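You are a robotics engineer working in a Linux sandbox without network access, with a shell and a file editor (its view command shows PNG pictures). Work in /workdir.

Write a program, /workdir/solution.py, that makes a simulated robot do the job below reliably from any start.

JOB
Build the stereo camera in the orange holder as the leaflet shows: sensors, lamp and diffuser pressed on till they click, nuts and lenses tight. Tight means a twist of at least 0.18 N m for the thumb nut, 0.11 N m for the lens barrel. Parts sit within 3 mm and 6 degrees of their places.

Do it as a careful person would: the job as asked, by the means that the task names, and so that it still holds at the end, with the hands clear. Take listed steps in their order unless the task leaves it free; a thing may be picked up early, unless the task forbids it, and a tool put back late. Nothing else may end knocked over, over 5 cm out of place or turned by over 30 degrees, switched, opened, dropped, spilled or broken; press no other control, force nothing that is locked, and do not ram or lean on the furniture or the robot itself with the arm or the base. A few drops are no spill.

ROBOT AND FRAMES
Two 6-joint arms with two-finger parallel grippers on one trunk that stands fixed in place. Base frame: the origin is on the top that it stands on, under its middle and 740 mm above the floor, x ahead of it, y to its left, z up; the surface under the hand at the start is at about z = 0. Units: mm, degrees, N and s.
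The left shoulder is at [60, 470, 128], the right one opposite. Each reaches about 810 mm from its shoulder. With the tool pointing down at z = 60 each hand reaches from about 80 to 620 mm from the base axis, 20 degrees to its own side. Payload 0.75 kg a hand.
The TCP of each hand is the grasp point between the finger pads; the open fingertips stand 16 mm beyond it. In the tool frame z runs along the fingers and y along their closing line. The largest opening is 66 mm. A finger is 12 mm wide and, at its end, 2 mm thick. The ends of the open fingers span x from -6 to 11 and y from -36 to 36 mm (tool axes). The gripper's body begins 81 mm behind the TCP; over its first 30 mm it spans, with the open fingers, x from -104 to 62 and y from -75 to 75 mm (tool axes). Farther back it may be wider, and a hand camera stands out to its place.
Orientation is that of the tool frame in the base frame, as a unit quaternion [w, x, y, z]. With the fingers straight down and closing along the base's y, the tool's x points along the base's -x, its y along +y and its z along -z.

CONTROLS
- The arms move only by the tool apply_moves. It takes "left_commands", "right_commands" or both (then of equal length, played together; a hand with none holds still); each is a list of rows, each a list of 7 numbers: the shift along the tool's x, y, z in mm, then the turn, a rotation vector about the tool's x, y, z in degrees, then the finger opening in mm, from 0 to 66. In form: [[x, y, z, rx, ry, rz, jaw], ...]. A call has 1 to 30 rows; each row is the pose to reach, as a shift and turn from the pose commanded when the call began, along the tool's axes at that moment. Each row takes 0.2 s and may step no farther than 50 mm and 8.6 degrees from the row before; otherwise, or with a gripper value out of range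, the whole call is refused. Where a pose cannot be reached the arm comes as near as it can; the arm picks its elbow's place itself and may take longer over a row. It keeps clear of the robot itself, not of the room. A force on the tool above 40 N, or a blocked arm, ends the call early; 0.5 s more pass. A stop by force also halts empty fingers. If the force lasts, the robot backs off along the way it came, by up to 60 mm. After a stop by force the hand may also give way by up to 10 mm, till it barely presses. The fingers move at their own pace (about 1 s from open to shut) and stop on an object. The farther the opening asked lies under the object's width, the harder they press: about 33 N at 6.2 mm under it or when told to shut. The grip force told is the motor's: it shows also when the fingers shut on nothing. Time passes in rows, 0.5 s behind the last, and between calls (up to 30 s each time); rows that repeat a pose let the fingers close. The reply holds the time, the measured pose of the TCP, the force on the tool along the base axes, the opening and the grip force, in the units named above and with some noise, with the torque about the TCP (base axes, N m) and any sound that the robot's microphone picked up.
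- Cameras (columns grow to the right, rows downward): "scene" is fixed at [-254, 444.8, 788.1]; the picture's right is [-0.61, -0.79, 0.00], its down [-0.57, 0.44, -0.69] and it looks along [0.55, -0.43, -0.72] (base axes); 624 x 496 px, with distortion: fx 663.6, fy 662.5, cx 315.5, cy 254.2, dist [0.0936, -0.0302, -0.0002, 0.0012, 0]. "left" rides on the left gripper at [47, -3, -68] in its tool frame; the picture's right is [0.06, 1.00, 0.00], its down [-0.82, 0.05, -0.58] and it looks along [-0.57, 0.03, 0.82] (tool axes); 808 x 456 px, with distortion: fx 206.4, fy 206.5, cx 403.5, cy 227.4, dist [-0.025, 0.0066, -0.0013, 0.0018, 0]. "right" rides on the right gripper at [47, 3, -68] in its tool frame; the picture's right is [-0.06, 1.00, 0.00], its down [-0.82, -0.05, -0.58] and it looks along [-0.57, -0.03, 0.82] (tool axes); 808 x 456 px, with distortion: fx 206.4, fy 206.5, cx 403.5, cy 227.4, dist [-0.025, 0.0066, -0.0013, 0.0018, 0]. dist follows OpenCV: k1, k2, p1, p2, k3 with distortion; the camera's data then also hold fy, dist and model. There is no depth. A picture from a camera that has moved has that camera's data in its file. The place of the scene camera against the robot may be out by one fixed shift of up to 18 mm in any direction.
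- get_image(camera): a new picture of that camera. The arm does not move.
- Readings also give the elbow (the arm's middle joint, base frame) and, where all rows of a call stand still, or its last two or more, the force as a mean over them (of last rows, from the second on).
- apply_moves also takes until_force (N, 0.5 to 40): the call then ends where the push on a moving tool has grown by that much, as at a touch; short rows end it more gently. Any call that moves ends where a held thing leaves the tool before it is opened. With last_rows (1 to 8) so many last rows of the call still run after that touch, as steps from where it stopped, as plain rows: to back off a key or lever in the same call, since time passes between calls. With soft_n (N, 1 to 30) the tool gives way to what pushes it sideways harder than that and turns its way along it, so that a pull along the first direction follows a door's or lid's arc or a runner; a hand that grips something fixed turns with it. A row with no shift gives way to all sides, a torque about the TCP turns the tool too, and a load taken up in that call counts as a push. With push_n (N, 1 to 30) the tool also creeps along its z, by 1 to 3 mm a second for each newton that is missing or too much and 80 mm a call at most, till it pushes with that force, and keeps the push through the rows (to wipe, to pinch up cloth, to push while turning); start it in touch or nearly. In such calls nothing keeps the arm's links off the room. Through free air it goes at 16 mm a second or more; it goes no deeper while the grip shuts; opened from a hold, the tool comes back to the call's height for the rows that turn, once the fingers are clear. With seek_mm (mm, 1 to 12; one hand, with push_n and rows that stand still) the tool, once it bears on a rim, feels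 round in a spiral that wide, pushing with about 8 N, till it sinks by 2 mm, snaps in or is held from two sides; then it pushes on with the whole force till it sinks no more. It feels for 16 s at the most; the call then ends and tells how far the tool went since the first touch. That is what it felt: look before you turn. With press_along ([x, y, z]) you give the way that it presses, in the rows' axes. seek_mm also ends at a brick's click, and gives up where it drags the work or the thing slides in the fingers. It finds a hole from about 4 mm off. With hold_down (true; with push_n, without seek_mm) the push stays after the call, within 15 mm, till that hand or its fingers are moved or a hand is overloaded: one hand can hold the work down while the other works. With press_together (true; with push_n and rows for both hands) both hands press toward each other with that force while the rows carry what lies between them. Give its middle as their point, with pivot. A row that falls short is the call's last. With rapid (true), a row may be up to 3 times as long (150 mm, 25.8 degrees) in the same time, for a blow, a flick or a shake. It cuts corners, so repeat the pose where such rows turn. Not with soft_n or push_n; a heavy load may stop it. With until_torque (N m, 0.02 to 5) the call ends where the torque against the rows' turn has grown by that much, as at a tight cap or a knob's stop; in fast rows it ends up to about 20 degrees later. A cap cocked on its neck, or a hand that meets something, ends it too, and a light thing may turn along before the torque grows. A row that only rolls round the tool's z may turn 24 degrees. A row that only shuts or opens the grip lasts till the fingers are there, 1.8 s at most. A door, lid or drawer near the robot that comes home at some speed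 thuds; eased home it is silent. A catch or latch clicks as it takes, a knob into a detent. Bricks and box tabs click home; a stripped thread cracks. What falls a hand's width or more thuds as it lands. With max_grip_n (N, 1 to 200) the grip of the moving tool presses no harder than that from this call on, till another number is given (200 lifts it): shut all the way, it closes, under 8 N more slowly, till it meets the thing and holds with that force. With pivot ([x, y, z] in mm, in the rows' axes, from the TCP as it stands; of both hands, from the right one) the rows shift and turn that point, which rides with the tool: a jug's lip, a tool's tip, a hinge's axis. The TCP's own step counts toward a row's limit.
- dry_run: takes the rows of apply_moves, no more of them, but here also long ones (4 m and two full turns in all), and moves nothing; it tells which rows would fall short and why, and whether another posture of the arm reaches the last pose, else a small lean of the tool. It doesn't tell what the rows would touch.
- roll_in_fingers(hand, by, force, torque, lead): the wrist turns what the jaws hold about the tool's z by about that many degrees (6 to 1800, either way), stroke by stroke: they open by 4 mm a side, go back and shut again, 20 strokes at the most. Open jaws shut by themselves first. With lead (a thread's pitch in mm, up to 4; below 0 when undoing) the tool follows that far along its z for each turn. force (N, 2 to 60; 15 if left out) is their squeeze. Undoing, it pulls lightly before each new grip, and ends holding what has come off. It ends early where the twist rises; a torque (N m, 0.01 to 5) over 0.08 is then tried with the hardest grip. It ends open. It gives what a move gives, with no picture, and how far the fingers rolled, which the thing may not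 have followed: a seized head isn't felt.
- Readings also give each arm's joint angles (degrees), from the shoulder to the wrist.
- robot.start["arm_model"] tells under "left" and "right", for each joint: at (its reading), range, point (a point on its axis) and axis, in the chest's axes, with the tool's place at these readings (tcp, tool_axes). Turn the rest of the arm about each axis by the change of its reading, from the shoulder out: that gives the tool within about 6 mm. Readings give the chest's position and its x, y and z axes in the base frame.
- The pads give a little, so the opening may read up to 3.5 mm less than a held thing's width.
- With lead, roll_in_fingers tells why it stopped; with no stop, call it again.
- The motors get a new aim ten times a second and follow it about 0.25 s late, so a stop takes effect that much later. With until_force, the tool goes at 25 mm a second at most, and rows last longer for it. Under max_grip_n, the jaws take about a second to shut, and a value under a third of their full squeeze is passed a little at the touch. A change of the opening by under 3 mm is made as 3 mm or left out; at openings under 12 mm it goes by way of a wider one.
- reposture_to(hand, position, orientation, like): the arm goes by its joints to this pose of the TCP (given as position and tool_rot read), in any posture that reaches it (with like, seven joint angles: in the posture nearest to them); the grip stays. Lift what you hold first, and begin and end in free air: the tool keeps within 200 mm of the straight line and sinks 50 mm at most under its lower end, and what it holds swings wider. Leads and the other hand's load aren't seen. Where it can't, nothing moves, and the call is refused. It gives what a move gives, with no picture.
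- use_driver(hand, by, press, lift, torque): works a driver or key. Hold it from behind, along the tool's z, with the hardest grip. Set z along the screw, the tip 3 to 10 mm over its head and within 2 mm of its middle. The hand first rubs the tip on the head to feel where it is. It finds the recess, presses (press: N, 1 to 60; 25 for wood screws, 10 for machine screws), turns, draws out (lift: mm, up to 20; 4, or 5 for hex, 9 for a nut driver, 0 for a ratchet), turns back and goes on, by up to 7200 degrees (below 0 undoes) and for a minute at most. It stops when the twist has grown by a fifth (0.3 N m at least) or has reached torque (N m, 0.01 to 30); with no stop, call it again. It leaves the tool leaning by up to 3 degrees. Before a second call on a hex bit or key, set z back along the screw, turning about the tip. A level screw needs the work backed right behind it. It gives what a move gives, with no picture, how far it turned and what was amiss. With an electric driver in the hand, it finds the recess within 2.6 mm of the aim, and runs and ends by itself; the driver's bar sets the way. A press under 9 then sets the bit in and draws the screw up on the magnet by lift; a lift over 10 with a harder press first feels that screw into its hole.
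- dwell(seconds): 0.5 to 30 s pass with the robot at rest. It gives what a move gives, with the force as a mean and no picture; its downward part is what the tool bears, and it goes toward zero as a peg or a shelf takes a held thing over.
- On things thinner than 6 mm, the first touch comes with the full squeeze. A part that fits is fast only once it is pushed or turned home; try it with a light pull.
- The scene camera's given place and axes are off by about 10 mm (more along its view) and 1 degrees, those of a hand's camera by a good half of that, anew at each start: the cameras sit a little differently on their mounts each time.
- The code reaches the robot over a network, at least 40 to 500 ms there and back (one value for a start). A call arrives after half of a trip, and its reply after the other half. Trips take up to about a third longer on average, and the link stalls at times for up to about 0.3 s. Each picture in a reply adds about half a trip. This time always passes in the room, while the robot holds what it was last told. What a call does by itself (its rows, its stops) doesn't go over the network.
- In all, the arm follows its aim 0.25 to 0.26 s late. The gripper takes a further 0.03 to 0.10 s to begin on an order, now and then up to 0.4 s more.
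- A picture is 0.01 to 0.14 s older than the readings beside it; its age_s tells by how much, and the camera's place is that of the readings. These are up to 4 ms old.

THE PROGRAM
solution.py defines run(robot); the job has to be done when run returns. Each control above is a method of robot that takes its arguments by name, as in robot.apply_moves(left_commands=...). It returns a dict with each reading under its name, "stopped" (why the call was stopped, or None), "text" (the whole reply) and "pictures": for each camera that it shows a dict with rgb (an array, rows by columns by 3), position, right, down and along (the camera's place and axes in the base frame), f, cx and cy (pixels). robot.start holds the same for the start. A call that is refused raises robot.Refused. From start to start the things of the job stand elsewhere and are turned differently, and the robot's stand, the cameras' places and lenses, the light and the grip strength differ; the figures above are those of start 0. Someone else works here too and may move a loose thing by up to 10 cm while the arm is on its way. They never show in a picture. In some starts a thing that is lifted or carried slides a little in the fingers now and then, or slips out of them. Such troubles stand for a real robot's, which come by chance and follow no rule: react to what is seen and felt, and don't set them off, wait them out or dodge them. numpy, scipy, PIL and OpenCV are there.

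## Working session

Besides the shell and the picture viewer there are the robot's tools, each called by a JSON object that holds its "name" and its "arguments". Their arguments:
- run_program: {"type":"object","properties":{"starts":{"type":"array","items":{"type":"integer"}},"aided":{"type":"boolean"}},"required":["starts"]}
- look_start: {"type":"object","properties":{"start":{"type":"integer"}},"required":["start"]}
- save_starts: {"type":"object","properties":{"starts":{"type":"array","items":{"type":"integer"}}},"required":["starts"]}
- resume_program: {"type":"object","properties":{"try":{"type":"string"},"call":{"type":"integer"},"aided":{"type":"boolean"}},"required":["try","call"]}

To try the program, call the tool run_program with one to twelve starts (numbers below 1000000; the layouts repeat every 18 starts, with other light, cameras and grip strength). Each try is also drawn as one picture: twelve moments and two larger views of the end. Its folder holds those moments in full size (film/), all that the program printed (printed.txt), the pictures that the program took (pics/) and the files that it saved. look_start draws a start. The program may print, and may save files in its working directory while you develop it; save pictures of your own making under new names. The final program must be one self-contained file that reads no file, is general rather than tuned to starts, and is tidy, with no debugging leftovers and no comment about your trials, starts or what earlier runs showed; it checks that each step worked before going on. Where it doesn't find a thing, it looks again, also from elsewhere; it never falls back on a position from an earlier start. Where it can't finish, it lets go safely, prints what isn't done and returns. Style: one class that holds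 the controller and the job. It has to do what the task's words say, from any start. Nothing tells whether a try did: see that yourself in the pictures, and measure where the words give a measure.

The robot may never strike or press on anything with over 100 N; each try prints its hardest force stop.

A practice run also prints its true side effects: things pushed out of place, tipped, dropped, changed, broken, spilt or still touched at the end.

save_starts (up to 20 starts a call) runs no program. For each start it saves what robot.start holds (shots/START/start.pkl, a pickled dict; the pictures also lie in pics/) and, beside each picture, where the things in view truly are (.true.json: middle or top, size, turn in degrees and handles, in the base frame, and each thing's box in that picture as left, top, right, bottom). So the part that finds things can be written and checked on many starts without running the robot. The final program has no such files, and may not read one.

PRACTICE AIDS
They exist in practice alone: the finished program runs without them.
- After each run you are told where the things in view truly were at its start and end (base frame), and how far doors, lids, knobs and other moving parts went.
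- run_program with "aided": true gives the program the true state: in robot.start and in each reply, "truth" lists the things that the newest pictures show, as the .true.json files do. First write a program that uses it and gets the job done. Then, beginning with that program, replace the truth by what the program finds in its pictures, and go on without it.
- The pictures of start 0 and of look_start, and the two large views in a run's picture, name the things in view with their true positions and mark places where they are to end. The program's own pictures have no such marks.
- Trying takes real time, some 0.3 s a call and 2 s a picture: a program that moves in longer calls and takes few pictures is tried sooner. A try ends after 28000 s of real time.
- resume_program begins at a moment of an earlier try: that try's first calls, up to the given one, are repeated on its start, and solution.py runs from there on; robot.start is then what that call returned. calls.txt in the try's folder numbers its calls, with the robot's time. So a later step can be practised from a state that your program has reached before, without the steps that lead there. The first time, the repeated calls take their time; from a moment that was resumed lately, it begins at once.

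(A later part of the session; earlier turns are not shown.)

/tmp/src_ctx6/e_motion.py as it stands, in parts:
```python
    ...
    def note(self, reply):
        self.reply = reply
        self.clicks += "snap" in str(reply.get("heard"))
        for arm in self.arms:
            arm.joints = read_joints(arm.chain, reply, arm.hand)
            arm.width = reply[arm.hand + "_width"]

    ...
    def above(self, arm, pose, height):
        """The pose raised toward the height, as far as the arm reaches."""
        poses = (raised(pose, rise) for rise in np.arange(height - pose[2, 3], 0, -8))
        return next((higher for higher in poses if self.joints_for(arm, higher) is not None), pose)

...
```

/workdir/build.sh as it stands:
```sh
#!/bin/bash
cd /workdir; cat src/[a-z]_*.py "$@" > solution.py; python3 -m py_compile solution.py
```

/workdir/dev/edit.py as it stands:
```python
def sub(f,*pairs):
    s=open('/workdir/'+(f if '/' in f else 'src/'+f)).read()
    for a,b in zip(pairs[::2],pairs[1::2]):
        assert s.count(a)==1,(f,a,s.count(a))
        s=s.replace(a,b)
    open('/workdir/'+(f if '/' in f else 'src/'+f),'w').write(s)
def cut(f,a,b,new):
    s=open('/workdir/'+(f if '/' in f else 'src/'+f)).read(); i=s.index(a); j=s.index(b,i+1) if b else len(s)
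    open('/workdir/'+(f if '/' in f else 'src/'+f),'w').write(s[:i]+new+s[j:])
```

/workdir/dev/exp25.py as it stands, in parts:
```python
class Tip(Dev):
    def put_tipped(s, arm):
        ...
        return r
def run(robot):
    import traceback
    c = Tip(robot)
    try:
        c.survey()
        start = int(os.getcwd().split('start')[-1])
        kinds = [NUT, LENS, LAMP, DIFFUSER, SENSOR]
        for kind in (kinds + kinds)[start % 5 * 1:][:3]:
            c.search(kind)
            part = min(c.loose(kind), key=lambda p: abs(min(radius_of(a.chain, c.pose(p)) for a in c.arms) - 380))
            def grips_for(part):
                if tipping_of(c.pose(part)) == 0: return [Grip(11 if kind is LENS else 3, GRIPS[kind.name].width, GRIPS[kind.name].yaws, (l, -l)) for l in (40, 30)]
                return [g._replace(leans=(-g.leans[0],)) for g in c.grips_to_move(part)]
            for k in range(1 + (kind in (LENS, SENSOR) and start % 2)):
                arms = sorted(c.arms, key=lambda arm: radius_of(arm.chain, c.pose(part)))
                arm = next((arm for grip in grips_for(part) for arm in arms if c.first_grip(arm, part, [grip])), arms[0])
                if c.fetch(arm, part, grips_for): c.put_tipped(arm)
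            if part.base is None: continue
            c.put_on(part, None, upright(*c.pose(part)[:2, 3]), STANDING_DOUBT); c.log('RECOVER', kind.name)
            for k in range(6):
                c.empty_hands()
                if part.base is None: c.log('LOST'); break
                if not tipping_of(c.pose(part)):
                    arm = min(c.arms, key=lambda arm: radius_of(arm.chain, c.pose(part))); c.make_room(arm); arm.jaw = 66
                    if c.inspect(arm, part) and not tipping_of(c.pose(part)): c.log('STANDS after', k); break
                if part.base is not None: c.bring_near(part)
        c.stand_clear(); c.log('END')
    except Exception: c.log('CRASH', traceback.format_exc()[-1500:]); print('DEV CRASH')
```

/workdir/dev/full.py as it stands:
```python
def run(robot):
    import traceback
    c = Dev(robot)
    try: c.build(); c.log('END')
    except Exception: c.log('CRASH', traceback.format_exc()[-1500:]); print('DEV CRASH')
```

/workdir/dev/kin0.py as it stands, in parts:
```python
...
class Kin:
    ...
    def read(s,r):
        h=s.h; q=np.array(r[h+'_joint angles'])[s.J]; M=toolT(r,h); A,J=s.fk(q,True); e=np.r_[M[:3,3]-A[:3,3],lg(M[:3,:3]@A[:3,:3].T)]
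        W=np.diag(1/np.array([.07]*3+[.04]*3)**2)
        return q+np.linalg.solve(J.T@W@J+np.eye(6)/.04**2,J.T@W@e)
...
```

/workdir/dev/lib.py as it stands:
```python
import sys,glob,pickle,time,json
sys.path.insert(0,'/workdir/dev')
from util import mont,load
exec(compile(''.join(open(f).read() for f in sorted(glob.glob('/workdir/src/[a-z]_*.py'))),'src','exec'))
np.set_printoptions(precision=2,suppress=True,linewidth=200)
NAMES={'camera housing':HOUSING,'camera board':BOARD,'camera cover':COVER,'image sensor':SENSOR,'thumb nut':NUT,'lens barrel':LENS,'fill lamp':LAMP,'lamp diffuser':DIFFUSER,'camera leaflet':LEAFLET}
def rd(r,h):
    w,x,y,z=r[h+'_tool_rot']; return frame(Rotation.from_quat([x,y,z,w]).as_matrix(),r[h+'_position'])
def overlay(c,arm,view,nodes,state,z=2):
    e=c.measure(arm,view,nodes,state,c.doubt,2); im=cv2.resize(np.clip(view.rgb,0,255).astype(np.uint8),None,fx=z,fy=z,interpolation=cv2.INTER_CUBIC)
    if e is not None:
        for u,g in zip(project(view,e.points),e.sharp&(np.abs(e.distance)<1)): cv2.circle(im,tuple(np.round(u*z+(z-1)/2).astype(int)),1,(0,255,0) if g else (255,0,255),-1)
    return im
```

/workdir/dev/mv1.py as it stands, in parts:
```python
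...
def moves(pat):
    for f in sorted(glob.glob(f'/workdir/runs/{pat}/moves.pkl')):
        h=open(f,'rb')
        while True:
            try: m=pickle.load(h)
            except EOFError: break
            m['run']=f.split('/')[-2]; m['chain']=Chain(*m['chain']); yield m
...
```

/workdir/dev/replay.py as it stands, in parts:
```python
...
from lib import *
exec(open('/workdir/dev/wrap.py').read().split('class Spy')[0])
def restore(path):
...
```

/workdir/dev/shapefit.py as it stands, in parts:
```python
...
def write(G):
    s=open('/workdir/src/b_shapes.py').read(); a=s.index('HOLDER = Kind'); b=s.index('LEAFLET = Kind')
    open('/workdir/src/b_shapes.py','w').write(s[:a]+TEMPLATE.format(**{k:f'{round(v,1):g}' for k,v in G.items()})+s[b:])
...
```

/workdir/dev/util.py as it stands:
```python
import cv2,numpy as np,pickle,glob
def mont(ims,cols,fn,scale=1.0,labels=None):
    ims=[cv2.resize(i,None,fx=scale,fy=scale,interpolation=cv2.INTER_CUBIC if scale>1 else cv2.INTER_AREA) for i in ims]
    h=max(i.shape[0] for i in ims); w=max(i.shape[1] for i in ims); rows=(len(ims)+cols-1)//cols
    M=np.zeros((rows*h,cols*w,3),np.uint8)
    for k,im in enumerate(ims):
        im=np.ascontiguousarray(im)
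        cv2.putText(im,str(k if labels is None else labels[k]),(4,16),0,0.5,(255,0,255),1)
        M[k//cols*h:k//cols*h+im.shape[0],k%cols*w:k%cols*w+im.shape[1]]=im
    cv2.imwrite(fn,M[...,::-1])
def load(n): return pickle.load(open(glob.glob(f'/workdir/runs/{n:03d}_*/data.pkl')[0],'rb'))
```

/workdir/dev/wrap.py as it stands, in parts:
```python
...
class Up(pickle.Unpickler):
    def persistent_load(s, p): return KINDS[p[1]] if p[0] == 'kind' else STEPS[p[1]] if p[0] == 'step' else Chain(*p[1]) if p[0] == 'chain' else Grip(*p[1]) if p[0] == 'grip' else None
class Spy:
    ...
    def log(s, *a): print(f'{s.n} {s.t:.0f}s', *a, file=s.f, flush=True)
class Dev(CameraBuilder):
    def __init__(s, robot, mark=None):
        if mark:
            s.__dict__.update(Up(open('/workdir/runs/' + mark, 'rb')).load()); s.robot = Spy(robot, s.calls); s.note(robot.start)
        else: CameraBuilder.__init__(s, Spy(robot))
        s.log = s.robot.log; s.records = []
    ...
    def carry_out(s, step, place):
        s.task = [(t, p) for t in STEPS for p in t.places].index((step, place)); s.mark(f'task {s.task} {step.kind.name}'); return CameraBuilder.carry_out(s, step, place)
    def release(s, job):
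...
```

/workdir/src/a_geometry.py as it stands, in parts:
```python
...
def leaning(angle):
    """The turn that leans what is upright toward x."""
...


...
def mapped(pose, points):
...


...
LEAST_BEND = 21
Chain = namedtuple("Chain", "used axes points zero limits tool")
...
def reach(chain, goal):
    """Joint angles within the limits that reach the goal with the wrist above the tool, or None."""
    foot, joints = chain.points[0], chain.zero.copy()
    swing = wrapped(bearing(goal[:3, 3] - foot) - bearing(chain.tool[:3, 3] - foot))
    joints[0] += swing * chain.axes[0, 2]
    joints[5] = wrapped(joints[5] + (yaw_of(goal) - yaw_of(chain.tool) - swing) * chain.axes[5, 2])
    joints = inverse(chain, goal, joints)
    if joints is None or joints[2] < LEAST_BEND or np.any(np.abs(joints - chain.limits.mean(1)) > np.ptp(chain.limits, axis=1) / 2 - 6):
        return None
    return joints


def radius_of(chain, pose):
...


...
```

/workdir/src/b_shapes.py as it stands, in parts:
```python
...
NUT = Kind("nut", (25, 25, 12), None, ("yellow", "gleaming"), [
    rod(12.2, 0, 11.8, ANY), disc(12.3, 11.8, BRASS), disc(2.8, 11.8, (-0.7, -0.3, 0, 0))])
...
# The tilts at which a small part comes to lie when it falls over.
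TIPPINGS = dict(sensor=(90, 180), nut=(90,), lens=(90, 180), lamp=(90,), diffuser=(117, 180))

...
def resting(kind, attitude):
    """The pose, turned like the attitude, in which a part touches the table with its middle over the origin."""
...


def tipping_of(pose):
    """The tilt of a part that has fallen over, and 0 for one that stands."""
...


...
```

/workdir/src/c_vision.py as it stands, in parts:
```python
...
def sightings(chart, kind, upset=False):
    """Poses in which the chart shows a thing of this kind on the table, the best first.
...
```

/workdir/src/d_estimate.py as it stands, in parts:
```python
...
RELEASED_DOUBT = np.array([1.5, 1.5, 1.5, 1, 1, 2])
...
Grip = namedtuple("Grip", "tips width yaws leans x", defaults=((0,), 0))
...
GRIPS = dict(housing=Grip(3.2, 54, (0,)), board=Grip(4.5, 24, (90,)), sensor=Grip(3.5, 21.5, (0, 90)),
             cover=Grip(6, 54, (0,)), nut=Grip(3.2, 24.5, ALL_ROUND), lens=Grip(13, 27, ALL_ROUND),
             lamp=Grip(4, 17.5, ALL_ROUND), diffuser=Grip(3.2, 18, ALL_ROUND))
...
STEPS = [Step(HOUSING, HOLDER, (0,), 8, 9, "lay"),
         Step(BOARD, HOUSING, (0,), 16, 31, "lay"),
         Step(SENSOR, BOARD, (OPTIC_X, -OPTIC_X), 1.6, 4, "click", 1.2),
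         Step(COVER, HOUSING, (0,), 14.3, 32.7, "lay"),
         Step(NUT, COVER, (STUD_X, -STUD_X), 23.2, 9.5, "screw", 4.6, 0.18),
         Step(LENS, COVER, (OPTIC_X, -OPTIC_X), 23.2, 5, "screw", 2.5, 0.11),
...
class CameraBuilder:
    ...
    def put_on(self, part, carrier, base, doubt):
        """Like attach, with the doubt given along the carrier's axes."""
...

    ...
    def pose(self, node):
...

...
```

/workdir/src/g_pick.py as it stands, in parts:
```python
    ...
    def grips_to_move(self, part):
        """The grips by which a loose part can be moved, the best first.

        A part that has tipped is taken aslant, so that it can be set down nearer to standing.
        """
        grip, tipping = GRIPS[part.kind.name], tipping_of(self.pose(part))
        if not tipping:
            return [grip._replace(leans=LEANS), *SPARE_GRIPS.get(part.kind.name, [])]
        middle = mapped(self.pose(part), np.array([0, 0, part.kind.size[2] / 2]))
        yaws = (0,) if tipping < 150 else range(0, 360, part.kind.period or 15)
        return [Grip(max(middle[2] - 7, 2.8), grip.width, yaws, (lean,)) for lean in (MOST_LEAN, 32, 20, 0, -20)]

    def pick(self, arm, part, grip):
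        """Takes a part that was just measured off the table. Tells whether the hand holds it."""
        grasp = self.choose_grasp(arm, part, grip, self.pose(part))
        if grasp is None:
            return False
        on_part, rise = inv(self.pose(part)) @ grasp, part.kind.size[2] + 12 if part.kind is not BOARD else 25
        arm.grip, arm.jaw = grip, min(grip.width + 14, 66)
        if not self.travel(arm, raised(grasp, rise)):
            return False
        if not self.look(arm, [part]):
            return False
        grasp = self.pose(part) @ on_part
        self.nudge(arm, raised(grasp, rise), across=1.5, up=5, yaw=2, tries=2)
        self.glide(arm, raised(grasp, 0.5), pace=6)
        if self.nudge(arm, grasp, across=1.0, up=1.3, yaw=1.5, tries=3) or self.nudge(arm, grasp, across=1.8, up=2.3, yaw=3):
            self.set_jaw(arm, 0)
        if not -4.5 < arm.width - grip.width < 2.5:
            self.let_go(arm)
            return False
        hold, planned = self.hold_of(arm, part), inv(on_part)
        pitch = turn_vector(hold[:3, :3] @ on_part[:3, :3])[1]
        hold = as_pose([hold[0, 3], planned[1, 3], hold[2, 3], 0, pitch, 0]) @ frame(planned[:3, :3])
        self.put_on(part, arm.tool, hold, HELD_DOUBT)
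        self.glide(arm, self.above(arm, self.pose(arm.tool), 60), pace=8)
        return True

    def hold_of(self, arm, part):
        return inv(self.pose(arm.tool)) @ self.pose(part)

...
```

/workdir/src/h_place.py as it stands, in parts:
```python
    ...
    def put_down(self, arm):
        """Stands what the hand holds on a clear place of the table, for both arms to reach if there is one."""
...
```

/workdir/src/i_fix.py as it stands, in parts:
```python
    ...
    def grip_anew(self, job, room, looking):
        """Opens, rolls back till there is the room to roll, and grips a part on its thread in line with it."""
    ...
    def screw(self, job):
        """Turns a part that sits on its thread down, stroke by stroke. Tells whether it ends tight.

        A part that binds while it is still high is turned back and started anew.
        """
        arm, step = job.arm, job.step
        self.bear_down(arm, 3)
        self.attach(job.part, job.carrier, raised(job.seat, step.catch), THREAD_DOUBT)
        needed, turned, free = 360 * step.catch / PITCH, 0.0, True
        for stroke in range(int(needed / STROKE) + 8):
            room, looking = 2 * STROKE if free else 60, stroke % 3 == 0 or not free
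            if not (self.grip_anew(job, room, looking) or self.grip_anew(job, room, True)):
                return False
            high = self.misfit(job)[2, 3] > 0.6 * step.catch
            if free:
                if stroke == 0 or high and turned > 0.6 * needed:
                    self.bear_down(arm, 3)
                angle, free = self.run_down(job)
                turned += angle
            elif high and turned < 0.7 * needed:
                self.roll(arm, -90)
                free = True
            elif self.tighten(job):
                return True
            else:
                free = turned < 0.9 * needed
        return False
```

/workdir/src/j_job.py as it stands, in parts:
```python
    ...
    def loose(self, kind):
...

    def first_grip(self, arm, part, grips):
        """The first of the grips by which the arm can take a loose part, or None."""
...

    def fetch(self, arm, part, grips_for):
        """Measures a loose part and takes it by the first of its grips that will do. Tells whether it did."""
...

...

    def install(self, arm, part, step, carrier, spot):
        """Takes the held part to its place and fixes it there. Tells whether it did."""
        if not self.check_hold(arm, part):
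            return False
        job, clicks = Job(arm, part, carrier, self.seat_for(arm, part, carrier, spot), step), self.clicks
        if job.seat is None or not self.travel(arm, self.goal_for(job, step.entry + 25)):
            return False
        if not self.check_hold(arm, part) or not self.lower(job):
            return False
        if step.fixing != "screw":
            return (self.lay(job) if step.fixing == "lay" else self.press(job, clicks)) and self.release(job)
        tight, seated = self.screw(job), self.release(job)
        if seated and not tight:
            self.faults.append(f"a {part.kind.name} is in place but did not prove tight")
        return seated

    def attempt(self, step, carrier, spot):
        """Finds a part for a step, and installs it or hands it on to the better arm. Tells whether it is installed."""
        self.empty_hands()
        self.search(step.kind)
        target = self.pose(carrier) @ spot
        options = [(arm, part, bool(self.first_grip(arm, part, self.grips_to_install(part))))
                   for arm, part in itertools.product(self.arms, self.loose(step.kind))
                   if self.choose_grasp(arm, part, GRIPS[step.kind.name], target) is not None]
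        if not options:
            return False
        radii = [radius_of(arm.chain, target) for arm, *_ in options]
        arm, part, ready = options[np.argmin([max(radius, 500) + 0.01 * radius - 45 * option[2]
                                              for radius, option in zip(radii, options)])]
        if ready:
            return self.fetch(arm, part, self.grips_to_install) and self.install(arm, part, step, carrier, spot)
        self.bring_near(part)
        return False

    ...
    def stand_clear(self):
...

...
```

```bash
cd /workdir; for d in runs/035*; do echo == $d; grep -E "SEEN|PUT|RECOVER|STANDS|LOST|\*|SLID|CRASH|Error|pick.*False" $d/log.txt | sed 's/^[0-9]* //' | cut -c1-90 | sed 's/ at \[.*//' | tr '\n' '|' | sed 's/|\([0-9]*s RECOVER\)/\n\1/g' | sed 's/[0-9]*s //g'; echo; done; grep -h LOOSE runs/035*/log.txt | cut -c1-110 | head -20
```

```text
== runs/035_start0
SEEN nut 0 yaw -174 true 0 [227.0, -75.0, 6.0]|   * apply_move {'right hand out of reach, approached afar athe arm can': "row 3|PUT tilt 80 tool 40
RECOVER nut|SEEN nut 90 yaw 59 true 90 [188.0, -4.0, 13.0]|SEEN nut 90 yaw 59 true 90 [188.0, -4.0, 13.0]|PUT tilt 10 tool 40|SEEN nut 0 yaw 89 true 180 [200.0, 1.0, 6.0]|STANDS after 1|SEEN len0 yaw -170 true 0 [415.0, -78.0, 14.0]|PUT tilt 80 tool 40
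RECOVER lens|SEEN len90 yaw -15 true 90 [260.0, -2.0, 14.0]|SEEN len90 yaw -15 true 90 [260.0, -2.0, 14.0]|PUT tilt 10 tool 41|SEEN len0 yaw 90 true 0 [253.0, -2.0, 14.0]|STANDS after 1|SEEN lamp 0 yaw 92 true 0 [462.0, -1.0, 11.0]|PUT tilt 80 tool 40
RECOVER lamp|SEEN lamp 90 yaw -120 true 90 [166.0, -48.0, 9.0]|SEEN lamp 90 yaw -119 true 90 [166.0, -48.0, 9.0]|PUT tilt 10 tool 40|SEEN lamp 0 yaw 45 true 0 [168.0, -45.0, 11.0]|STANDS after 1|
== runs/035_start1
SEEN len0 yaw -177 true 0 [155.0, 132.0, 14.0]|PUT tilt 80 tool 40|SEEN len90 yaw 104 true 90 [174.0, 6.0, 14.0]|PUT tilt 170 tool 40
RECOVER lens|SEEN len180 yaw 135 true 180 [176.0, 1.0, 14.0]|SEEN len180 yaw 90 true 180 [176.0, 1.0, 14.0]|PUT tilt 100 tool 39|SEEN len90 yaw 58 true 90 [175.0, -1.0, 14.0]|PUT tilt 10 tool 41|SEEN len0 yaw 90 true 0 [173.0, 4.0, 14.0]|STANDS after 2|SEEN lamp 0 yaw 176 true 0 [237.0, -108.0, 11.0]|PUT tilt 80 tool 40
RECOVER lamp|SEEN lamp 90 yaw -164 true 90 [219.0, 15.0, 9.0]|SEEN lamp 90 yaw -164 true 90 [219.0, 15.0, 9.0]|PUT tilt 10 tool 41|SEEN lamp 0 yaw 85 true 0 [221.0, 17.0, 11.0]|STANDS after 1|SEEN diffuser 0 yaw -178 true 0 [229.0, -26.0, 8.0]|PUT tilt 80 tool 40
RECOVER diffuser|SEEN diffuser 0 yaw 152 true 90 [221.0, -32.0, 9.0]|STANDS after 0|
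== runs/035_start13
SEEN diffuser 0 yaw -179 true 0 [202.0, -101.0, 8.0]|  SLID True [-0.  0.  0.  0.  0. -0.] w 16.6|PUT tilt 80 tool 40
RECOVER diffuser|SEEN diffuser 0 yaw 161 true 90 [177.0, 2.0, 9.0]|STANDS after 0|SEEN sensor 0 yaw 5 true 0 [180.0, 188.0, 7.0]|PUT tilt 80 tool 40|SEEN sensor 90 yaw 180 true 90 [220.0, 0.0, 11.0]|PUT tilt 170 tool 40
RECOVER sensor|SEEN sensor 180 yaw 90 true 180 [209.0, 2.0, 7.0]|SEEN sensor 180 yaw 89 true 180 [209.0, 2.0, 7.0]|PUT tilt 100 tool 40|SEEN sensor 90 yaw -93 true 90 [162.0, -42.0, 11.0]|PUT tilt 10 tool 40|SEEN sensor 0 yaw 90 true 0 [163.0, -44.0, 7.0]|STANDS after 2|SEEN nut 0 yaw 38 true 0 [407.0, -353.0, 6.0]|PUT tilt 80 tool 40
RECOVER nut|SEEN nut 90 yaw -14 true 90 [210.0, 1.0, 13.0]|SEEN nut 90 yaw -15 true 90 [210.0, 1.0, 13.0]|PUT tilt 10 tool 40|SEEN nut 0 yaw 90 true 0 [208.0, 1.0, 6.0]|STANDS after 1|
== runs/035_start2
SEEN lamp 0 yaw 90 true 0 [378.0, -214.0, 11.0]|PUT tilt 80 tool 40
RECOVER lamp|SEEN lamp 90 yaw -32 true 90 [179.0, -1.0, 9.0]|SEEN lamp 90 yaw -31 true 90 [179.0, -1.0, 9.0]|PUT tilt 10 tool 40|SEEN lamp 0 yaw 48 true 0 [179.0, 3.0, 11.0]|STANDS after 1|SEEN diffuser 0 yaw 179 true 0 [268.0, -323.0, 8.0]|  SLID True [-0.7  0.4 -0.1  0.1 -0.   0.3] w 16.6|PUT tilt 80 tool 40
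RECOVER diffuser|SEEN diffuser 0 yaw 90 true 90 [206.0, 1.0, 9.0]|STANDS after 0|SEEN sensor 0 yaw 35 true 0 [259.0, 91.0, 7.0]|PUT tilt 80 tool 40
RECOVER sensor|SEEN sensor 90 yaw 93 true 90 [161.0, -41.0, 11.0]|SEEN sensor 90 yaw 90 true 90 [161.0, -41.0, 11.0]|PUT tilt 10 tool 40|SEEN sensor 0 yaw 90 true 0 [161.0, -43.0, 7.0]|STANDS after 1|
== runs/035_start3
SEEN diffuser 0 yaw 179 true 0 [361.0, -287.0, 8.0]|   * apply_move {'right hand out of reach, approached afar athe arm can': 'row 1|   * apply_move {'right hand out of reach, approached afar athe arm can': 'row 1|pick r diffuser [ 362.9 -289.4    0.    -0.     0.  -179.8] grip18/2 -> False F[3. 3. 
RECOVER diffuser|SEEN diffuser 0 yaw 26 true 0 [361.0, -287.0, 8.0]|STANDS after 0|SEEN sensor 0 yaw 69 true 0 [309.0, -12.0, 7.0]|PUT tilt 80 tool 39|SEEN sensor 90 yaw -90 true 90 [180.0, -3.0, 11.0]|PUT tilt 170 tool 40
RECOVER sensor|SEEN sensor 180 yaw 90 true 171 [180.0, 0.0, 8.0]|SEEN sensor 180 yaw 90 true 171 [180.0, 0.0, 8.0]|PUT tilt 100 tool 40|SEEN sensor 90 yaw 92 true 90 [177.0, 0.0, 11.0]|PUT tilt 10 tool 40|SEEN sensor 0 yaw 89 true 0 [179.0, 0.0, 7.0]|STANDS after 2|SEEN nut 0 yaw 77 true 0 [332.0, -137.0, 6.0]|PUT tilt 80 tool 39
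RECOVER nut|SEEN nut 90 yaw -89 true 90 [252.0, -2.0, 13.0]|SEEN nut 90 yaw -89 true 90 [252.0, -2.0, 13.0]|PUT tilt 9 tool 40|SEEN nut 0 yaw 95 true 0 [268.0, 3.0, 6.0]|STANDS after 1|
== runs/035_start9
SEEN sensor 0 yaw 38 true 0 [470.0, 519.0, 7.0]|PUT tilt 80 tool 40|SEEN sensor 90 yaw 90 true 90 [186.0, 2.0, 11.0]|PUT tilt 170 tool 40
RECOVER sensor|SEEN sensor 180 yaw 90 true 180 [185.0, -2.0, 7.0]|SEEN sensor 180 yaw 90 true 180 [185.0, -2.0, 7.0]|PUT tilt 99 tool 40|SEEN sensor 90 yaw 91 true 90 [185.0, -1.0, 11.0]|PUT tilt 10 tool 40|SEEN sensor 0 yaw -180 true 0 [185.0, 0.0, 7.0]|STANDS after 2|SEEN nut 0 yaw -178 true 0 [179.0, 51.0, 6.0]|PUT tilt 81 tool 40
RECOVER nut|SEEN nut 90 yaw -164 true 90 [172.0, -46.0, 13.0]|SEEN nut 90 yaw -164 true 90 [172.0, -46.0, 13.0]|PUT tilt 50 tool 41|SEEN nut 0 yaw 89 true 180 [160.0, -67.0, 6.0]|PUT tilt 0 tool 1|SEEN nut 0 yaw 86 true 180 [169.0, -59.0, 6.0]|STANDS after 2|SEEN len0 yaw 128 true 0 [113.0, -89.0, 14.0]|PUT tilt 79 tool 39|SEEN len90 yaw -89 true 0 [232.0, 92.0, 14.0]|PUT tilt 170 tool 40
RECOVER lens|SEEN len180 yaw 90 true 0 [113.0, -89.0, 14.0]|SEEN len180 yaw 90 true 0 [113.0, -89.0, 14.0]|PUT tilt 100 tool 39|SEEN len90 yaw 44 true 0 [113.0, -89.0, 14.0]|  SLID True [-1.  -0.2  4.3 -0.1 -7.4  0.2] w 26.2|PUT tilt 10 tool 33|SEEN len0 yaw 180 true 0 [232.0, 92.0, 14.0]|STANDS after 2|
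68 199s   LOOSEfit r 0.93 d [ 0.4 -0.8  1.1  0.2  0.  -0.3] hold:0.92 lens:0.96
107 314s   LOOSEfit r 0.86 d [-0.5  1.6 -0.6 -0.1 -0.5 -0.4] hold:0.84 lamp:0.91
72 190s   LOOSEfit l 0.72 d [ 0.9  1.5 -0.7 -0.2 -0.2 -0. ] hold:0.50 lens:0.70
19 48s   LOOSEfit r 0.94 d [-0.7  0.3 -0.9  0.7 -0.   0.2] hold:0.92 diff:1.00
```

```bash
cd /workdir; grep -h -B2 -A3 "out of reach" runs/035_start[03]/log.txt | cut -c1-420; cat > /tmp/m.py <<'EOF'
import sys; sys.path.insert(0,'/workdir/dev')
from lib import *
for r in ('035_start0','035_start3'):
  f=open(f'/workdir/runs/{r}/moves.pkl','rb')
  while True:
    try: m=pickle.load(f)
    except EOFError: break
    if not m['ok']:
        ch=Chain(*m['chain']); print(r,m['n'],m['by'],m['q0'].round(1),m['path'][0].round(1),m['path'][-1].round(1),m['q'].round(1),len(m['path']))
EOF
python3 /tmp/m.py
```

```text
18 50s travel r [219. -82.  45.] gap [-0.7  0.1 -1.5 -0.1 -0.1  0.1] -> True 
19 50s   fit r 0.84 d [ 1.2 -1.2 -2.6  0.1  0.1 -0.5] hold:0.96 nut:0.78
25 62s    * apply_moves  {'right hand out of reach, approached as far as the arm can': "row 3 (row 3: the arm can't take that pose from this posture; short by 4.0 mm and 0.0 degrees)"}
25 62s pick r nut [   3.7    6.3   21.6  -41.8  -24.2 -114.2] grip24.5/2 -> True F[-3.  1. -6.] w24.5 g33.1
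28 77s travel r [173. -12.  58.] gap [-1.6  0.3  1.1  0.2 -0.   0.1] -> True 
29 77s   fit r 0.87 d [ 0.8 -0.   0.5 -0.1 -0.3 -0.1] hold:1.00 nut:0.79
--
18 45s travel r [ 356. -293.   49.] gap [-2.  -1.  -3.6 -0.3  0.6  0.3] -> True 
19 45s   fit r 1.00 d [ 1.3 -0.8 -0.7 -0.1 -0.3 -0.2] diff:1.00
21 49s    * apply_moves  {'right hand out of reach, approached as far as the arm can': 'row 1 (row 1: joint 4, 6 at its end (1 is at the shoulder); short by 10.0 mm and 3.0 degrees)'}
22 50s    * apply_moves  {'right hand out of reach, approached as far as the arm can': 'row 1 (row 1: joint 4, 6 at its end (1 is at the shoulder); short by 11.0 mm and 3.0 degrees)'}
24 54s pick r diffuser [ 362.9 -289.4    0.    -0.     0.  -179.8] grip18/2 -> False F[3. 3. 1.] w32.0 g0.0
24 54s RECOVER diffuser
27 62s travel r [ 350. -297.  115.] gap [-0.   0.2 -0.4  0.1 -0.2  0. ] -> True 
035_start0 25 glide [ 68.9   9.8 132.6  14.1  -3.7 -14.4] [ 68.9   8.7 132.3  36.6  -2.5 -36.9] [ 68.9   3.6 130.7  -9.2   4.6   8.9] [ 68.9   6.9 132.   23.5  -0.4 -23.9] 6
035_start3 21 nudge [  31.6   -0.4  148.1 -174.4    7.   175.2] [ 31.5  -0.3 148.1 -84.7  -0.1  85.5] [ 31.5  -0.2 148.1   5.1  -7.3  -4.2] [  31.3   -1.   147.5 -174.7    3.3  174.6] 2
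035_start3 22 nudge [  31.3   -1.   147.5 -174.7    3.3  174.6] [ 31.4  -0.6 147.8 -84.8  -2.   85.2] [ 31.5  -0.2 148.1   5.1  -7.3  -4.2] [  31.3   -1.3  147.3 -174.2    1.6  173.9] 2
```

```bash
cd /workdir; cat > /tmp/e8.py <<'EOF'
import sys; sys.path.insert(0,'/workdir/dev')
from edit import *
sub('a_geometry.py','''    if joints is None or joints[2] < LEAST_BEND or np.any(np.abs(joints - chain.limits.mean(1)) > np.ptp(chain.limits, axis=1) / 2 - 6):
        return None
    return joints
''','''    if joints is None or min(joints[2], joints[4]) < LEAST_BEND:
        return None
    return joints if np.all((joints > chain.limits[:, 0] + 6) & (joints < chain.limits[:, 1] - 6)) else None
''','that reach the goal with the wrist above the tool, or None','that reach the goal with elbow and wrist bent, or None')
sub('b_shapes.py','diffuser=(117, 180)','diffuser=(90, 117, 180)')
sub('dev/wrap.py',"Grip(*p[1]) if","Grip(*p[1][:5]) if","s.robot = Spy(robot, s.calls); s.note(robot.start)","s.robot = Spy(robot, s.calls); s.note(robot.start); s.__dict__.setdefault('upset', set())")
s=open('/workdir/dev/exp25.py').read().split('def run')[0]
open('/workdir/dev/exp26.py','w').write(s+'''
def run(robot):
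    import traceback
    MARKS = {k: v for k, v in (l.split() for l in open('/workdir/dev/marks.txt'))}
    c = Tip(robot, MARKS[os.getcwd().split('start')[-1]])
    try:
        kind = NUT; part = c.loose(NUT)[0]
        def grips_for(part):
            if tipping_of(c.pose(part)) == 0: return [Grip(3, GRIPS[kind.name].width, GRIPS[kind.name].yaws, (l, -l)) for l in (40, 30)]
            return [g._replace(leans=(-g.leans[0],)) for g in c.grips_to_move(part)]
        for k in range(2):
            arms = sorted(c.arms, key=lambda arm: radius_of(arm.chain, c.pose(part)))
            arm = next((arm for grip in grips_for(part) for arm in arms if c.first_grip(arm, part, [grip])), arms[0])
            if c.fetch(arm, part, grips_for): c.put_tipped(arm)
        for step, place in [(t, p) for t in STEPS for p in t.places][c.task:c.task + 2]:
            if not c.carry_out(step, place): break
        c.stand_clear(); c.log('END', c.faults)
    except Exception: c.log('CRASH', traceback.format_exc()[-1500:]); print('DEV CRASH')
''')
EOF
python3 /tmp/e8.py; grep "MARK task 5" runs/033*/log.txt; ./build.sh dev/wrap.py dev/exp26.py
```

```text
runs/033_start13/log.txt:159 340s MARK task 5 nut
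runs/033_start14/log.txt:169 319s MARK task 5 nut
runs/033_start15/log.txt:166 319s MARK task 5 nut
runs/033_start17/log.txt:182 373s MARK task 5 nut
runs/033_start54/log.txt:229 473s MARK task 5 nut
runs/033_start65/log.txt:192 445s MARK task 5 nut
runs/033_start70/log.txt:203 418s MARK task 5 nut
runs/033_start9/log.txt:172 327s MARK task 5 nut
```

```bash
cd /workdir; printf "14 033_start14/169.pkl\n15 033_start15/166.pkl\n65 033_start65/270.pkl\n" > dev/marks.txt
```

```text
(no output)
```

{"name": "resume_program", "arguments": {"try": "033_start14", "call": 169, "aided": true}}

```text
start 14: the program ran to its end; ended at 822 s after 250 calls; force stops 0; side effects: none; picture: runs/036_start14/film.png
truly, at the start (base frame, mm): camera housing middle [45.0, 179.0, 24.0], turned -89.0 degrees; camera board middle [235.0, 359.0, 8.0], turned 16.0 degrees; camera cover middle [330.0, -23.0, 15.0], turned 97.0 degrees; image sensor middle [312.0, 108.0, 7.0], turned 134.0 degrees; thumb nut middle [268.0, -199.0, 6.0], turned -21.0 degrees; lens barrel middle [231.0, -475.0, 14.0], turned -95.0 degrees; image sensor middle [230.0, 189.0, 7.0], turned -45.0 degrees; thumb nut middle [178.0, -34.0, 6.0], turned -30.0 degrees; lens barrel middle [137.0, -355.0, 14.0], turned -50.0 degrees; lamp diffuser middle [343.0, -228.0, 8.0], turned -33.0 degrees; camera leaflet middle [489.0, -20.0, 133.0], turned -90.0 degrees
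truly, at the end (base frame, mm): camera housing middle [240.0, -20.0, 32.0], turned -90.0 degrees; camera cover middle [239.0, -21.0, 37.0], turned 90.0 degrees; thumb nut middle [239.0, -102.0, 51.0], turned 44.0 degrees; lens barrel middle [231.0, -475.0, 14.0], turned -95.0 degrees; thumb nut middle [240.0, 62.0, 51.0], turned -27.0 degrees; lens barrel middle [137.0, -355.0, 14.0], turned -50.0 degrees; fill lamp middle [131.0, -190.0, 11.0], turned -59.0 degrees; lamp diffuser middle [343.0, -228.0, 8.0], turned -33.0 degrees
```

```bash
cd /workdir; grep -vE "fit|travel|from tool|bear_down|twist|torque" runs/036_start14/log.txt | cut -c1-150 | awk '/stroke/{n++; if(n%3) next} {print}' | head -70
```

```text
171 322s inspect r nut [ 268.7 -203.1    0.    -0.    -0.    87.9] -> True 
171 322s SEEN nut 0 yaw 88 true 0 [268.0, -199.0, 6.0]
179 342s pick r nut [ -12.3   -3.3   17.3   56.6    7.4 -155.8] grip24.5/2 -> True F[ 0.  1. -1.] w25.0 g27.0
185 358s PUT tilt 80 tool 40 at [330.   4.  11.]
187 362s leave_behind r -> None F[-3. -3. -1.] w38.1 g0.1
190 372s inspect l nut [331.9   5.1  12.4  68.8  69.6 -68.8] -> True 
190 372s SEEN nut 90 yaw -89 true 90 [330.0, 3.0, 13.0]
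196 388s pick l nut [ -12.9    0.    -0.3    0.  -130.3    0. ] grip24.5/1 -> True F[ 0. -1. -1.] w24.5 g26.8
201 401s PUT tilt 170 tool 40 at [164.  31.  11.]
203 404s leave_behind l -> None F[ 0.  3. -1.] w37.4 g0.0
203 404s MARK task 5 nut
205 409s inspect l nut [180.  -36.4  -0.   -0.    0.   91.3] -> True 
205 409s SEEN nut 0 yaw 91 true 0 [178.0, -34.0, 6.0]
211 423s pick l nut [-0.   2.4 19.1  0.  -0.  90. ] grip24.5/1 -> True F[-1.  6. -3.] w24.8 g27.2
214 427s MARK high nut
219 434s    hover [ 0.5 -0.5 14.   0.1 -0.2  0. ] F[ 2. -3. -1.] w24.8 g27.0
220 441s    wiggled [ 0.  -0.7  3.6 -0.2  0.2 -0.2] F[ 2. -2.  8.] w24.7 g27.4
221 441s    lowered True [-0.1 -0.9  4.9 -1.2  0.1 -0.4] F[ 2. -2.  8.] w24.7 g27.4
221 441s    truth [162, 33]z0 -151 t178 [178, -34]z0 -30 t0
239 473s   stroke 299 True 0.0 h 3.0 tool [ 0.6 -0.4 24.3] F[-2.  2.  1.] w25.0 g26.5
254 503s   stroke 299 True 0.03 h 0.9 tool [ 0.6 -0.2 21.2] F[-1.  2. -1.] w24.8 g26.4
270 527s    truth [162, 33]z0 -151 t178 [178, -34]z0 -30 t0
272 531s   tighten True by 16 0.36 h 0.0 tool [-0.2 -0.5 19.3] F[-2.  1.  1.] w24.7 g27.1
272 531s screw  -> True 
272 531s    release [-0.  -0.   0.   0.1  0.3 -0. ] F[-2.  1.  1.] w24.7 g27.1
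275 534s   seated True nut 1.0 [ 0.8  0.   0.4 -0.1  0.  -0.1]
275 534s   seated True nut 1.0 [ 0.8  0.   0.4 -0.1  0.  -0.1]
275 534s   seated True nut 1.0 [ 0.8  0.   0.4 -0.1  0.  -0.1]
275 534s    truth [162, 33]z0 -151 t178 [178, -34]z0 -30 t0
275 534s install l nut [82.8  0.2 23.2 -0.  -0.  14.9] cover [-0.9  0.5 13.9  0.   0.  -0.2] [82.  0. 23.] gap [-161.2  -57.3  -84.4  -37.3 -175.4    
275 534s MARK task 6 nut
278 538s inspect l nut [163.8  29.8  -0.   -0.   -0.   94.2] -> True 
278 538s SEEN nut 0 yaw 94 true 178 [162.0, 33.0, 6.0]
284 552s pick l nut [  -0.7   -2.6   18.7    0.1    0.1 -105. ] grip24.5/9 -> True F[-0.  0. -2.] w24.5 g27.5
286 554s   SLID True [ 0.7  0.  -2.4 -0.1 -3.3 -0. ] w 24.5
289 560s PUT tilt 0 tool 3 at [165.  14.   2.]
291 565s leave_behind l -> None F[ 2. -7.  1.] w37.4 g0.1
291 565s put_down l -> None F[ 2. -7.  1.] w37.4 g0.1
291 565s bring_near  nut [164.7  14.    0.    0.    0.  104.8] -> None 
294 575s inspect r nut [166.   13.9  -0.   -0.   -0.   92.6] -> True 
294 575s SEEN nut 0 yaw 93 true 180 [164.0, 17.0, 6.0]
300 587s pick r nut [ -0.   -2.   19.5   0.    0.  -90. ] grip24.5/1 -> True F[-0. -2. -3.] w24.5 g27.3
301 587s   SLID True [ 0.   0.2 -0.9 -0.2 -4.6 -0. ] w 24.5
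303 591s MARK high nut
306 596s    hover [-0.3 -0.4 14.3 -0.  -0.2  0.1] F[ 0.  0. -1.] w24.5 g26.6
307 602s    wiggled [-0.5  0.7  0.5 -0.1  0.2  0. ] F[2. 5. 6.] w24.5 g26.8
308 602s    lowered True [-0.1  0.6  1.1  0.5  0.3 -0.2] F[2. 5. 6.] w24.5 g26.8
308 602s    truth [239, -103]z45 -153 t179 [240, 61]z45 -28 t0
319 619s   stroke 299 True 0.0 h 0.3 tool [ 0.3  0.6 20.7] F[-1. -2. -0.] w24.8 g27.3
333 647s   stroke 298 True 0.02 h -1.3 tool [ 0.3 -0.7 20.9] F[0. 1. 0.] w24.8 g26.8
347 676s   stroke 298 True 0.03 h -1.5 tool [ 0.5  0.  20.7] F[-0. -0. -1.] w24.8 g26.4
361 704s   stroke 299 True -0.02 h -0.9 tool [ 0.1 -0.4 19.8] F[ 0. -0. -0.] w24.8 g27.2
374 731s   stroke 299 True -0.01 h -0.7 tool [ 0.5 -0.2 21.1] F[ 0. -2.  0.] w24.8 g27.2
390 763s   stroke 299 True -0.02 h -1.1 tool [-0.6 -0.6 18.9] F[2. 3. 0.] w24.8 g27.5
403 790s   stroke 299 True -0.02 h -1.3 tool [ 0.8 -0.5 20.3] F[1. 1. 1.] w24.7 g27.0
411 807s screw  -> False 
411 807s    release [ 0.5  0.2 -1.3  0.4  0.2 -0. ] F[ 1.  1. -1.] w24.5 g26.7
414 810s   seated True nut 0.93 [ 1.1 -0.1 -0.7  0.5  0.1  0. ]
414 810s   seated True nut 0.93 [ 1.1 -0.1 -0.7  0.5  0.1  0. ]
414 810s   seated True nut 0.93 [ 1.1 -0.1 -0.7  0.5  0.1  0. ]
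414 810s    truth [239, -102]z45 44 t180 [240, 62]z45 -27 t0
414 810s install r nut [-81.1  -0.4  23.2   0.    0.  -15. ] cover [-1.4  1.5 13.8  0.  -0.  -0.4] [-82.   0.  23.] gap [-322.4  105.9  -78.7  124.4  
419 822s END ['a nut is in place but did not prove tight']
```

```bash
cd /workdir; cat > /tmp/e9.py <<'EOF'
import sys; sys.path.insert(0,'/workdir/dev')
from edit import *
sub('i_fix.py','''stroke by stroke. Tells whether it ends tight.

        A part that binds while it is still high is turned back and started anew.
''','''stroke by stroke.

        Tells whether it ends "tight", "spinning" without taking hold, or "unproven". A part that binds
        while it is still high is turned back and started anew.
''','''self.grip_anew(job, room, True)):
                return False
''','''self.grip_anew(job, room, True)):
                break
''','''                turned += angle
''','''                turned += angle
                if free and turned > needed + 1500:
                    return "spinning"
''','''                return True
            else:
                free = turned < 0.9 * needed
        return False''','''                return "tight"
            else:
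                free = turned < 0.9 * needed
        return "unproven"''')
cut('j_job.py','        tight, seated = ','    def attempt','''        outcome, seated = self.screw(job), self.release(job)
        if seated and outcome == "spinning" and part.kind is NUT:
            self.take_off(arm, part)
            return False
        if seated and outcome != "tight":
            self.faults.append(f"a {part.kind.name} is in place but did not prove tight")
        return seated

''')
sub('j_job.py','''    def install(self''','''    def take_off(self, arm, nut):
        """Lifts off a nut that is upside down, which only its thread shows, and lays it on its side."""
        self.put_on(nut, None, self.pose(nut) @ resting(NUT, leaning(180)), RELEASED_DOUBT)
        self.upset.add(NUT.name)
        grip = self.first_grip(arm, nut, self.grips_to_move(nut))
        if grip and self.pick(arm, nut, grip):
            self.put_down(arm)

    def install(self''')
sub('g_pick.py','''        middle = mapped(self.pose(part), np.array([0, 0, part.kind.size[2] / 2]))
''','''        middle = mapped(resting(part.kind, leaning(tipping)), np.array([0, 0, part.kind.size[2] / 2]))
''','self.above(arm, self.pose(arm.tool), 60)','self.above(arm, self.pose(arm.tool), max(60, grasp[2, 3] + 30))')
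EOF
python3 /tmp/e9.py; ./build.sh dev/wrap.py dev/exp26.py
```

```text
(no output)
```

{"name": "resume_program", "arguments": {"try": "033_start14", "call": 169, "aided": true}}

```text
start 14: the program ran to its end; ended at 950 s after 311 calls; force stops 0; side effects: none; picture: runs/037_start14/film.png
truly, at the start (base frame, mm): camera housing middle [45.0, 179.0, 24.0], turned -89.0 degrees; camera board middle [235.0, 359.0, 8.0], turned 16.0 degrees; camera cover middle [330.0, -23.0, 15.0], turned 97.0 degrees; image sensor middle [312.0, 108.0, 7.0], turned 134.0 degrees; thumb nut middle [268.0, -199.0, 6.0], turned -21.0 degrees; lens barrel middle [231.0, -475.0, 14.0], turned -95.0 degrees; image sensor middle [230.0, 189.0, 7.0], turned -45.0 degrees; thumb nut middle [178.0, -34.0, 6.0], turned -30.0 degrees; lens barrel middle [137.0, -355.0, 14.0], turned -50.0 degrees; lamp diffuser middle [343.0, -228.0, 8.0], turned -33.0 degrees; camera leaflet middle [489.0, -20.0, 133.0], turned -90.0 degrees
truly, at the end (base frame, mm): camera housing middle [240.0, -20.0, 32.0], turned -90.0 degrees; camera cover middle [240.0, -20.0, 36.0], turned 90.0 degrees; thumb nut middle [240.0, -102.0, 51.0], turned -70.0 degrees; lens barrel middle [231.0, -475.0, 14.0], turned -95.0 degrees; image sensor middle [241.0, 17.0, 33.0], turned -90.0 degrees; thumb nut middle [241.0, 62.0, 51.0], turned -26.0 degrees; lens barrel middle [137.0, -355.0, 14.0], turned -50.0 degrees; fill lamp middle [131.0, -190.0, 11.0], turned -59.0 degrees; lamp diffuser middle [343.0, -228.0, 8.0], turned -33.0 degrees
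```

```bash
cd /workdir; grep -vE "fit|travel|from tool|bear_down|twist|torque" runs/037_start14/log.txt | cut -c1-130 | awk '/stroke/{n++; if(n%5) next} {print}' | sed -n '/task 6/,$p' | grep -v "seated\|inspect\|leave_b" | tail -34
```

```text
308 604s    wiggled [-0.7  0.7  0.9  0.1  0.3  0. ] F[ 1. -1.  5.] w24.5 g27.2
309 604s    lowered True [-0.5  0.7  1.7  0.4  0.2 -0. ] F[ 1. -1.  5.] w24.5 g27.2
309 604s    truth [239, -103]z45 177 t179 [240, 62]z45 -26 t0
323 626s   stroke 300 True 0.04 h -0.0 tool [ 1.  -0.  19.3] F[2. 3. 2.] w24.8 g27.1
345 672s   stroke 299 True 0.03 h -1.6 tool [ 0.3 -1.3 19.3] F[-0. -0.  0.] w24.8 g27.1
366 718s   stroke 299 True 0.0 h -1.4 tool [ 0.1 -0.5 19.6] F[-1. -3. -0.] w25.0 g27.2
366 718s screw  -> spinning 
366 718s    release [ 0.1 -0.2 -1.4  0.3 -0.1 -0. ] F[-1. -3. -0.] w25.0 g27.2
369 721s    truth [239, -102]z45 -176 t180 [240, 62]z45 -26 t0
377 737s pick r nut [ 12.2  -3.3  -5.7 163.1 -21.5  59.4] grip24.5/1 -> True F[-3. -2. -2.] w24.8 g27.3
383 753s PUT tilt 100 tool 40 at [329.  -6.  11.]
385 757s put_down r -> None F[ 1.  2. -0.] w37.4 g0.0
385 757s install r nut [328.7 -11.8  14.2 -76.6  76.4  64.4] cover [ 0.2  0.5 13.9  0.  -0.  -0.2] [-82.   0.  23.] gap [-410.2   
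388 767s SEEN nut 90 yaw 91 true 90 [323.0, 5.0, 13.0]
396 786s pick l nut [-13.1  -0.   13.5 -75.6  -0.  163.4] grip24.5/1 -> True F[ 2. -2. -1.] w24.7 g26.9
401 799s PUT tilt 10 tool 40 at [164.  29.  -1.]
403 802s put_down l -> None F[-1.  8. -2.] w37.6 g0.1
403 802s bring_near  nut [163.9  29.    0.    0.    0.   75. ] -> None 
406 813s SEEN nut 0 yaw 87 true 0 [162.0, 32.0, 6.0]
412 826s pick r nut [  0.   -2.9  18.    0.2   0.2 -90. ] grip24.5/1 -> True F[-1. -2. -2.] w24.8 g26.9
413 826s   SLID True [-0.1  0.1 -0.5 -0.1 -3.8 -0. ] w 24.8
415 831s MARK high nut
419 837s    hover [ 0.4  0.1 13.9  0.1 -0.1 -0. ] F[ 0. -2. -2.] w24.8 g27.6
420 843s    wiggled [ 0.5 -1.1  3.3  0.2 -0.3 -0.1] F[ 0. -1.  7.] w24.8 g27.3
421 843s    lowered True [ 0.2 -0.1  5.3  0.7 -0.2 -0.3] F[ 0. -1.  7.] w24.8 g27.3
421 843s    truth [240, -102]z50 -48 t0 [241, 62]z45 -26 t0
451 901s   stroke 298 True 0.05 h 0.6 tool [-0.5 -0.5 20.3] F[-2. -5.  0.] w24.5 g27.0
470 933s    truth [241, -102]z45 -69 t0 [241, 62]z45 -26 t0
472 936s   tighten True by 10 0.3 h 0.1 tool [ 0.3 -0.3 21.2] F[-1. -4.  3.] w24.7 g26.4
472 936s screw  -> tight 
472 936s    release [-0.  -0.2  0.1  0.1 -0.2  0. ] F[-1. -4.  3.] w24.7 g26.4
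475 939s    truth [240, -102]z45 -70 t0 [241, 62]z45 -26 t0
475 939s install r nut [-82.6  -0.6  23.2   0.   -0.  -15. ] cover [ 1.5  0.9 13.9  0.  -0.  -0.2] [-82.   0.  23.] gap [-325.   1
480 950s END []
```

```bash
cd /workdir
./build.sh dev/wrap.py dev/full.py
```

```text
(no output)
```

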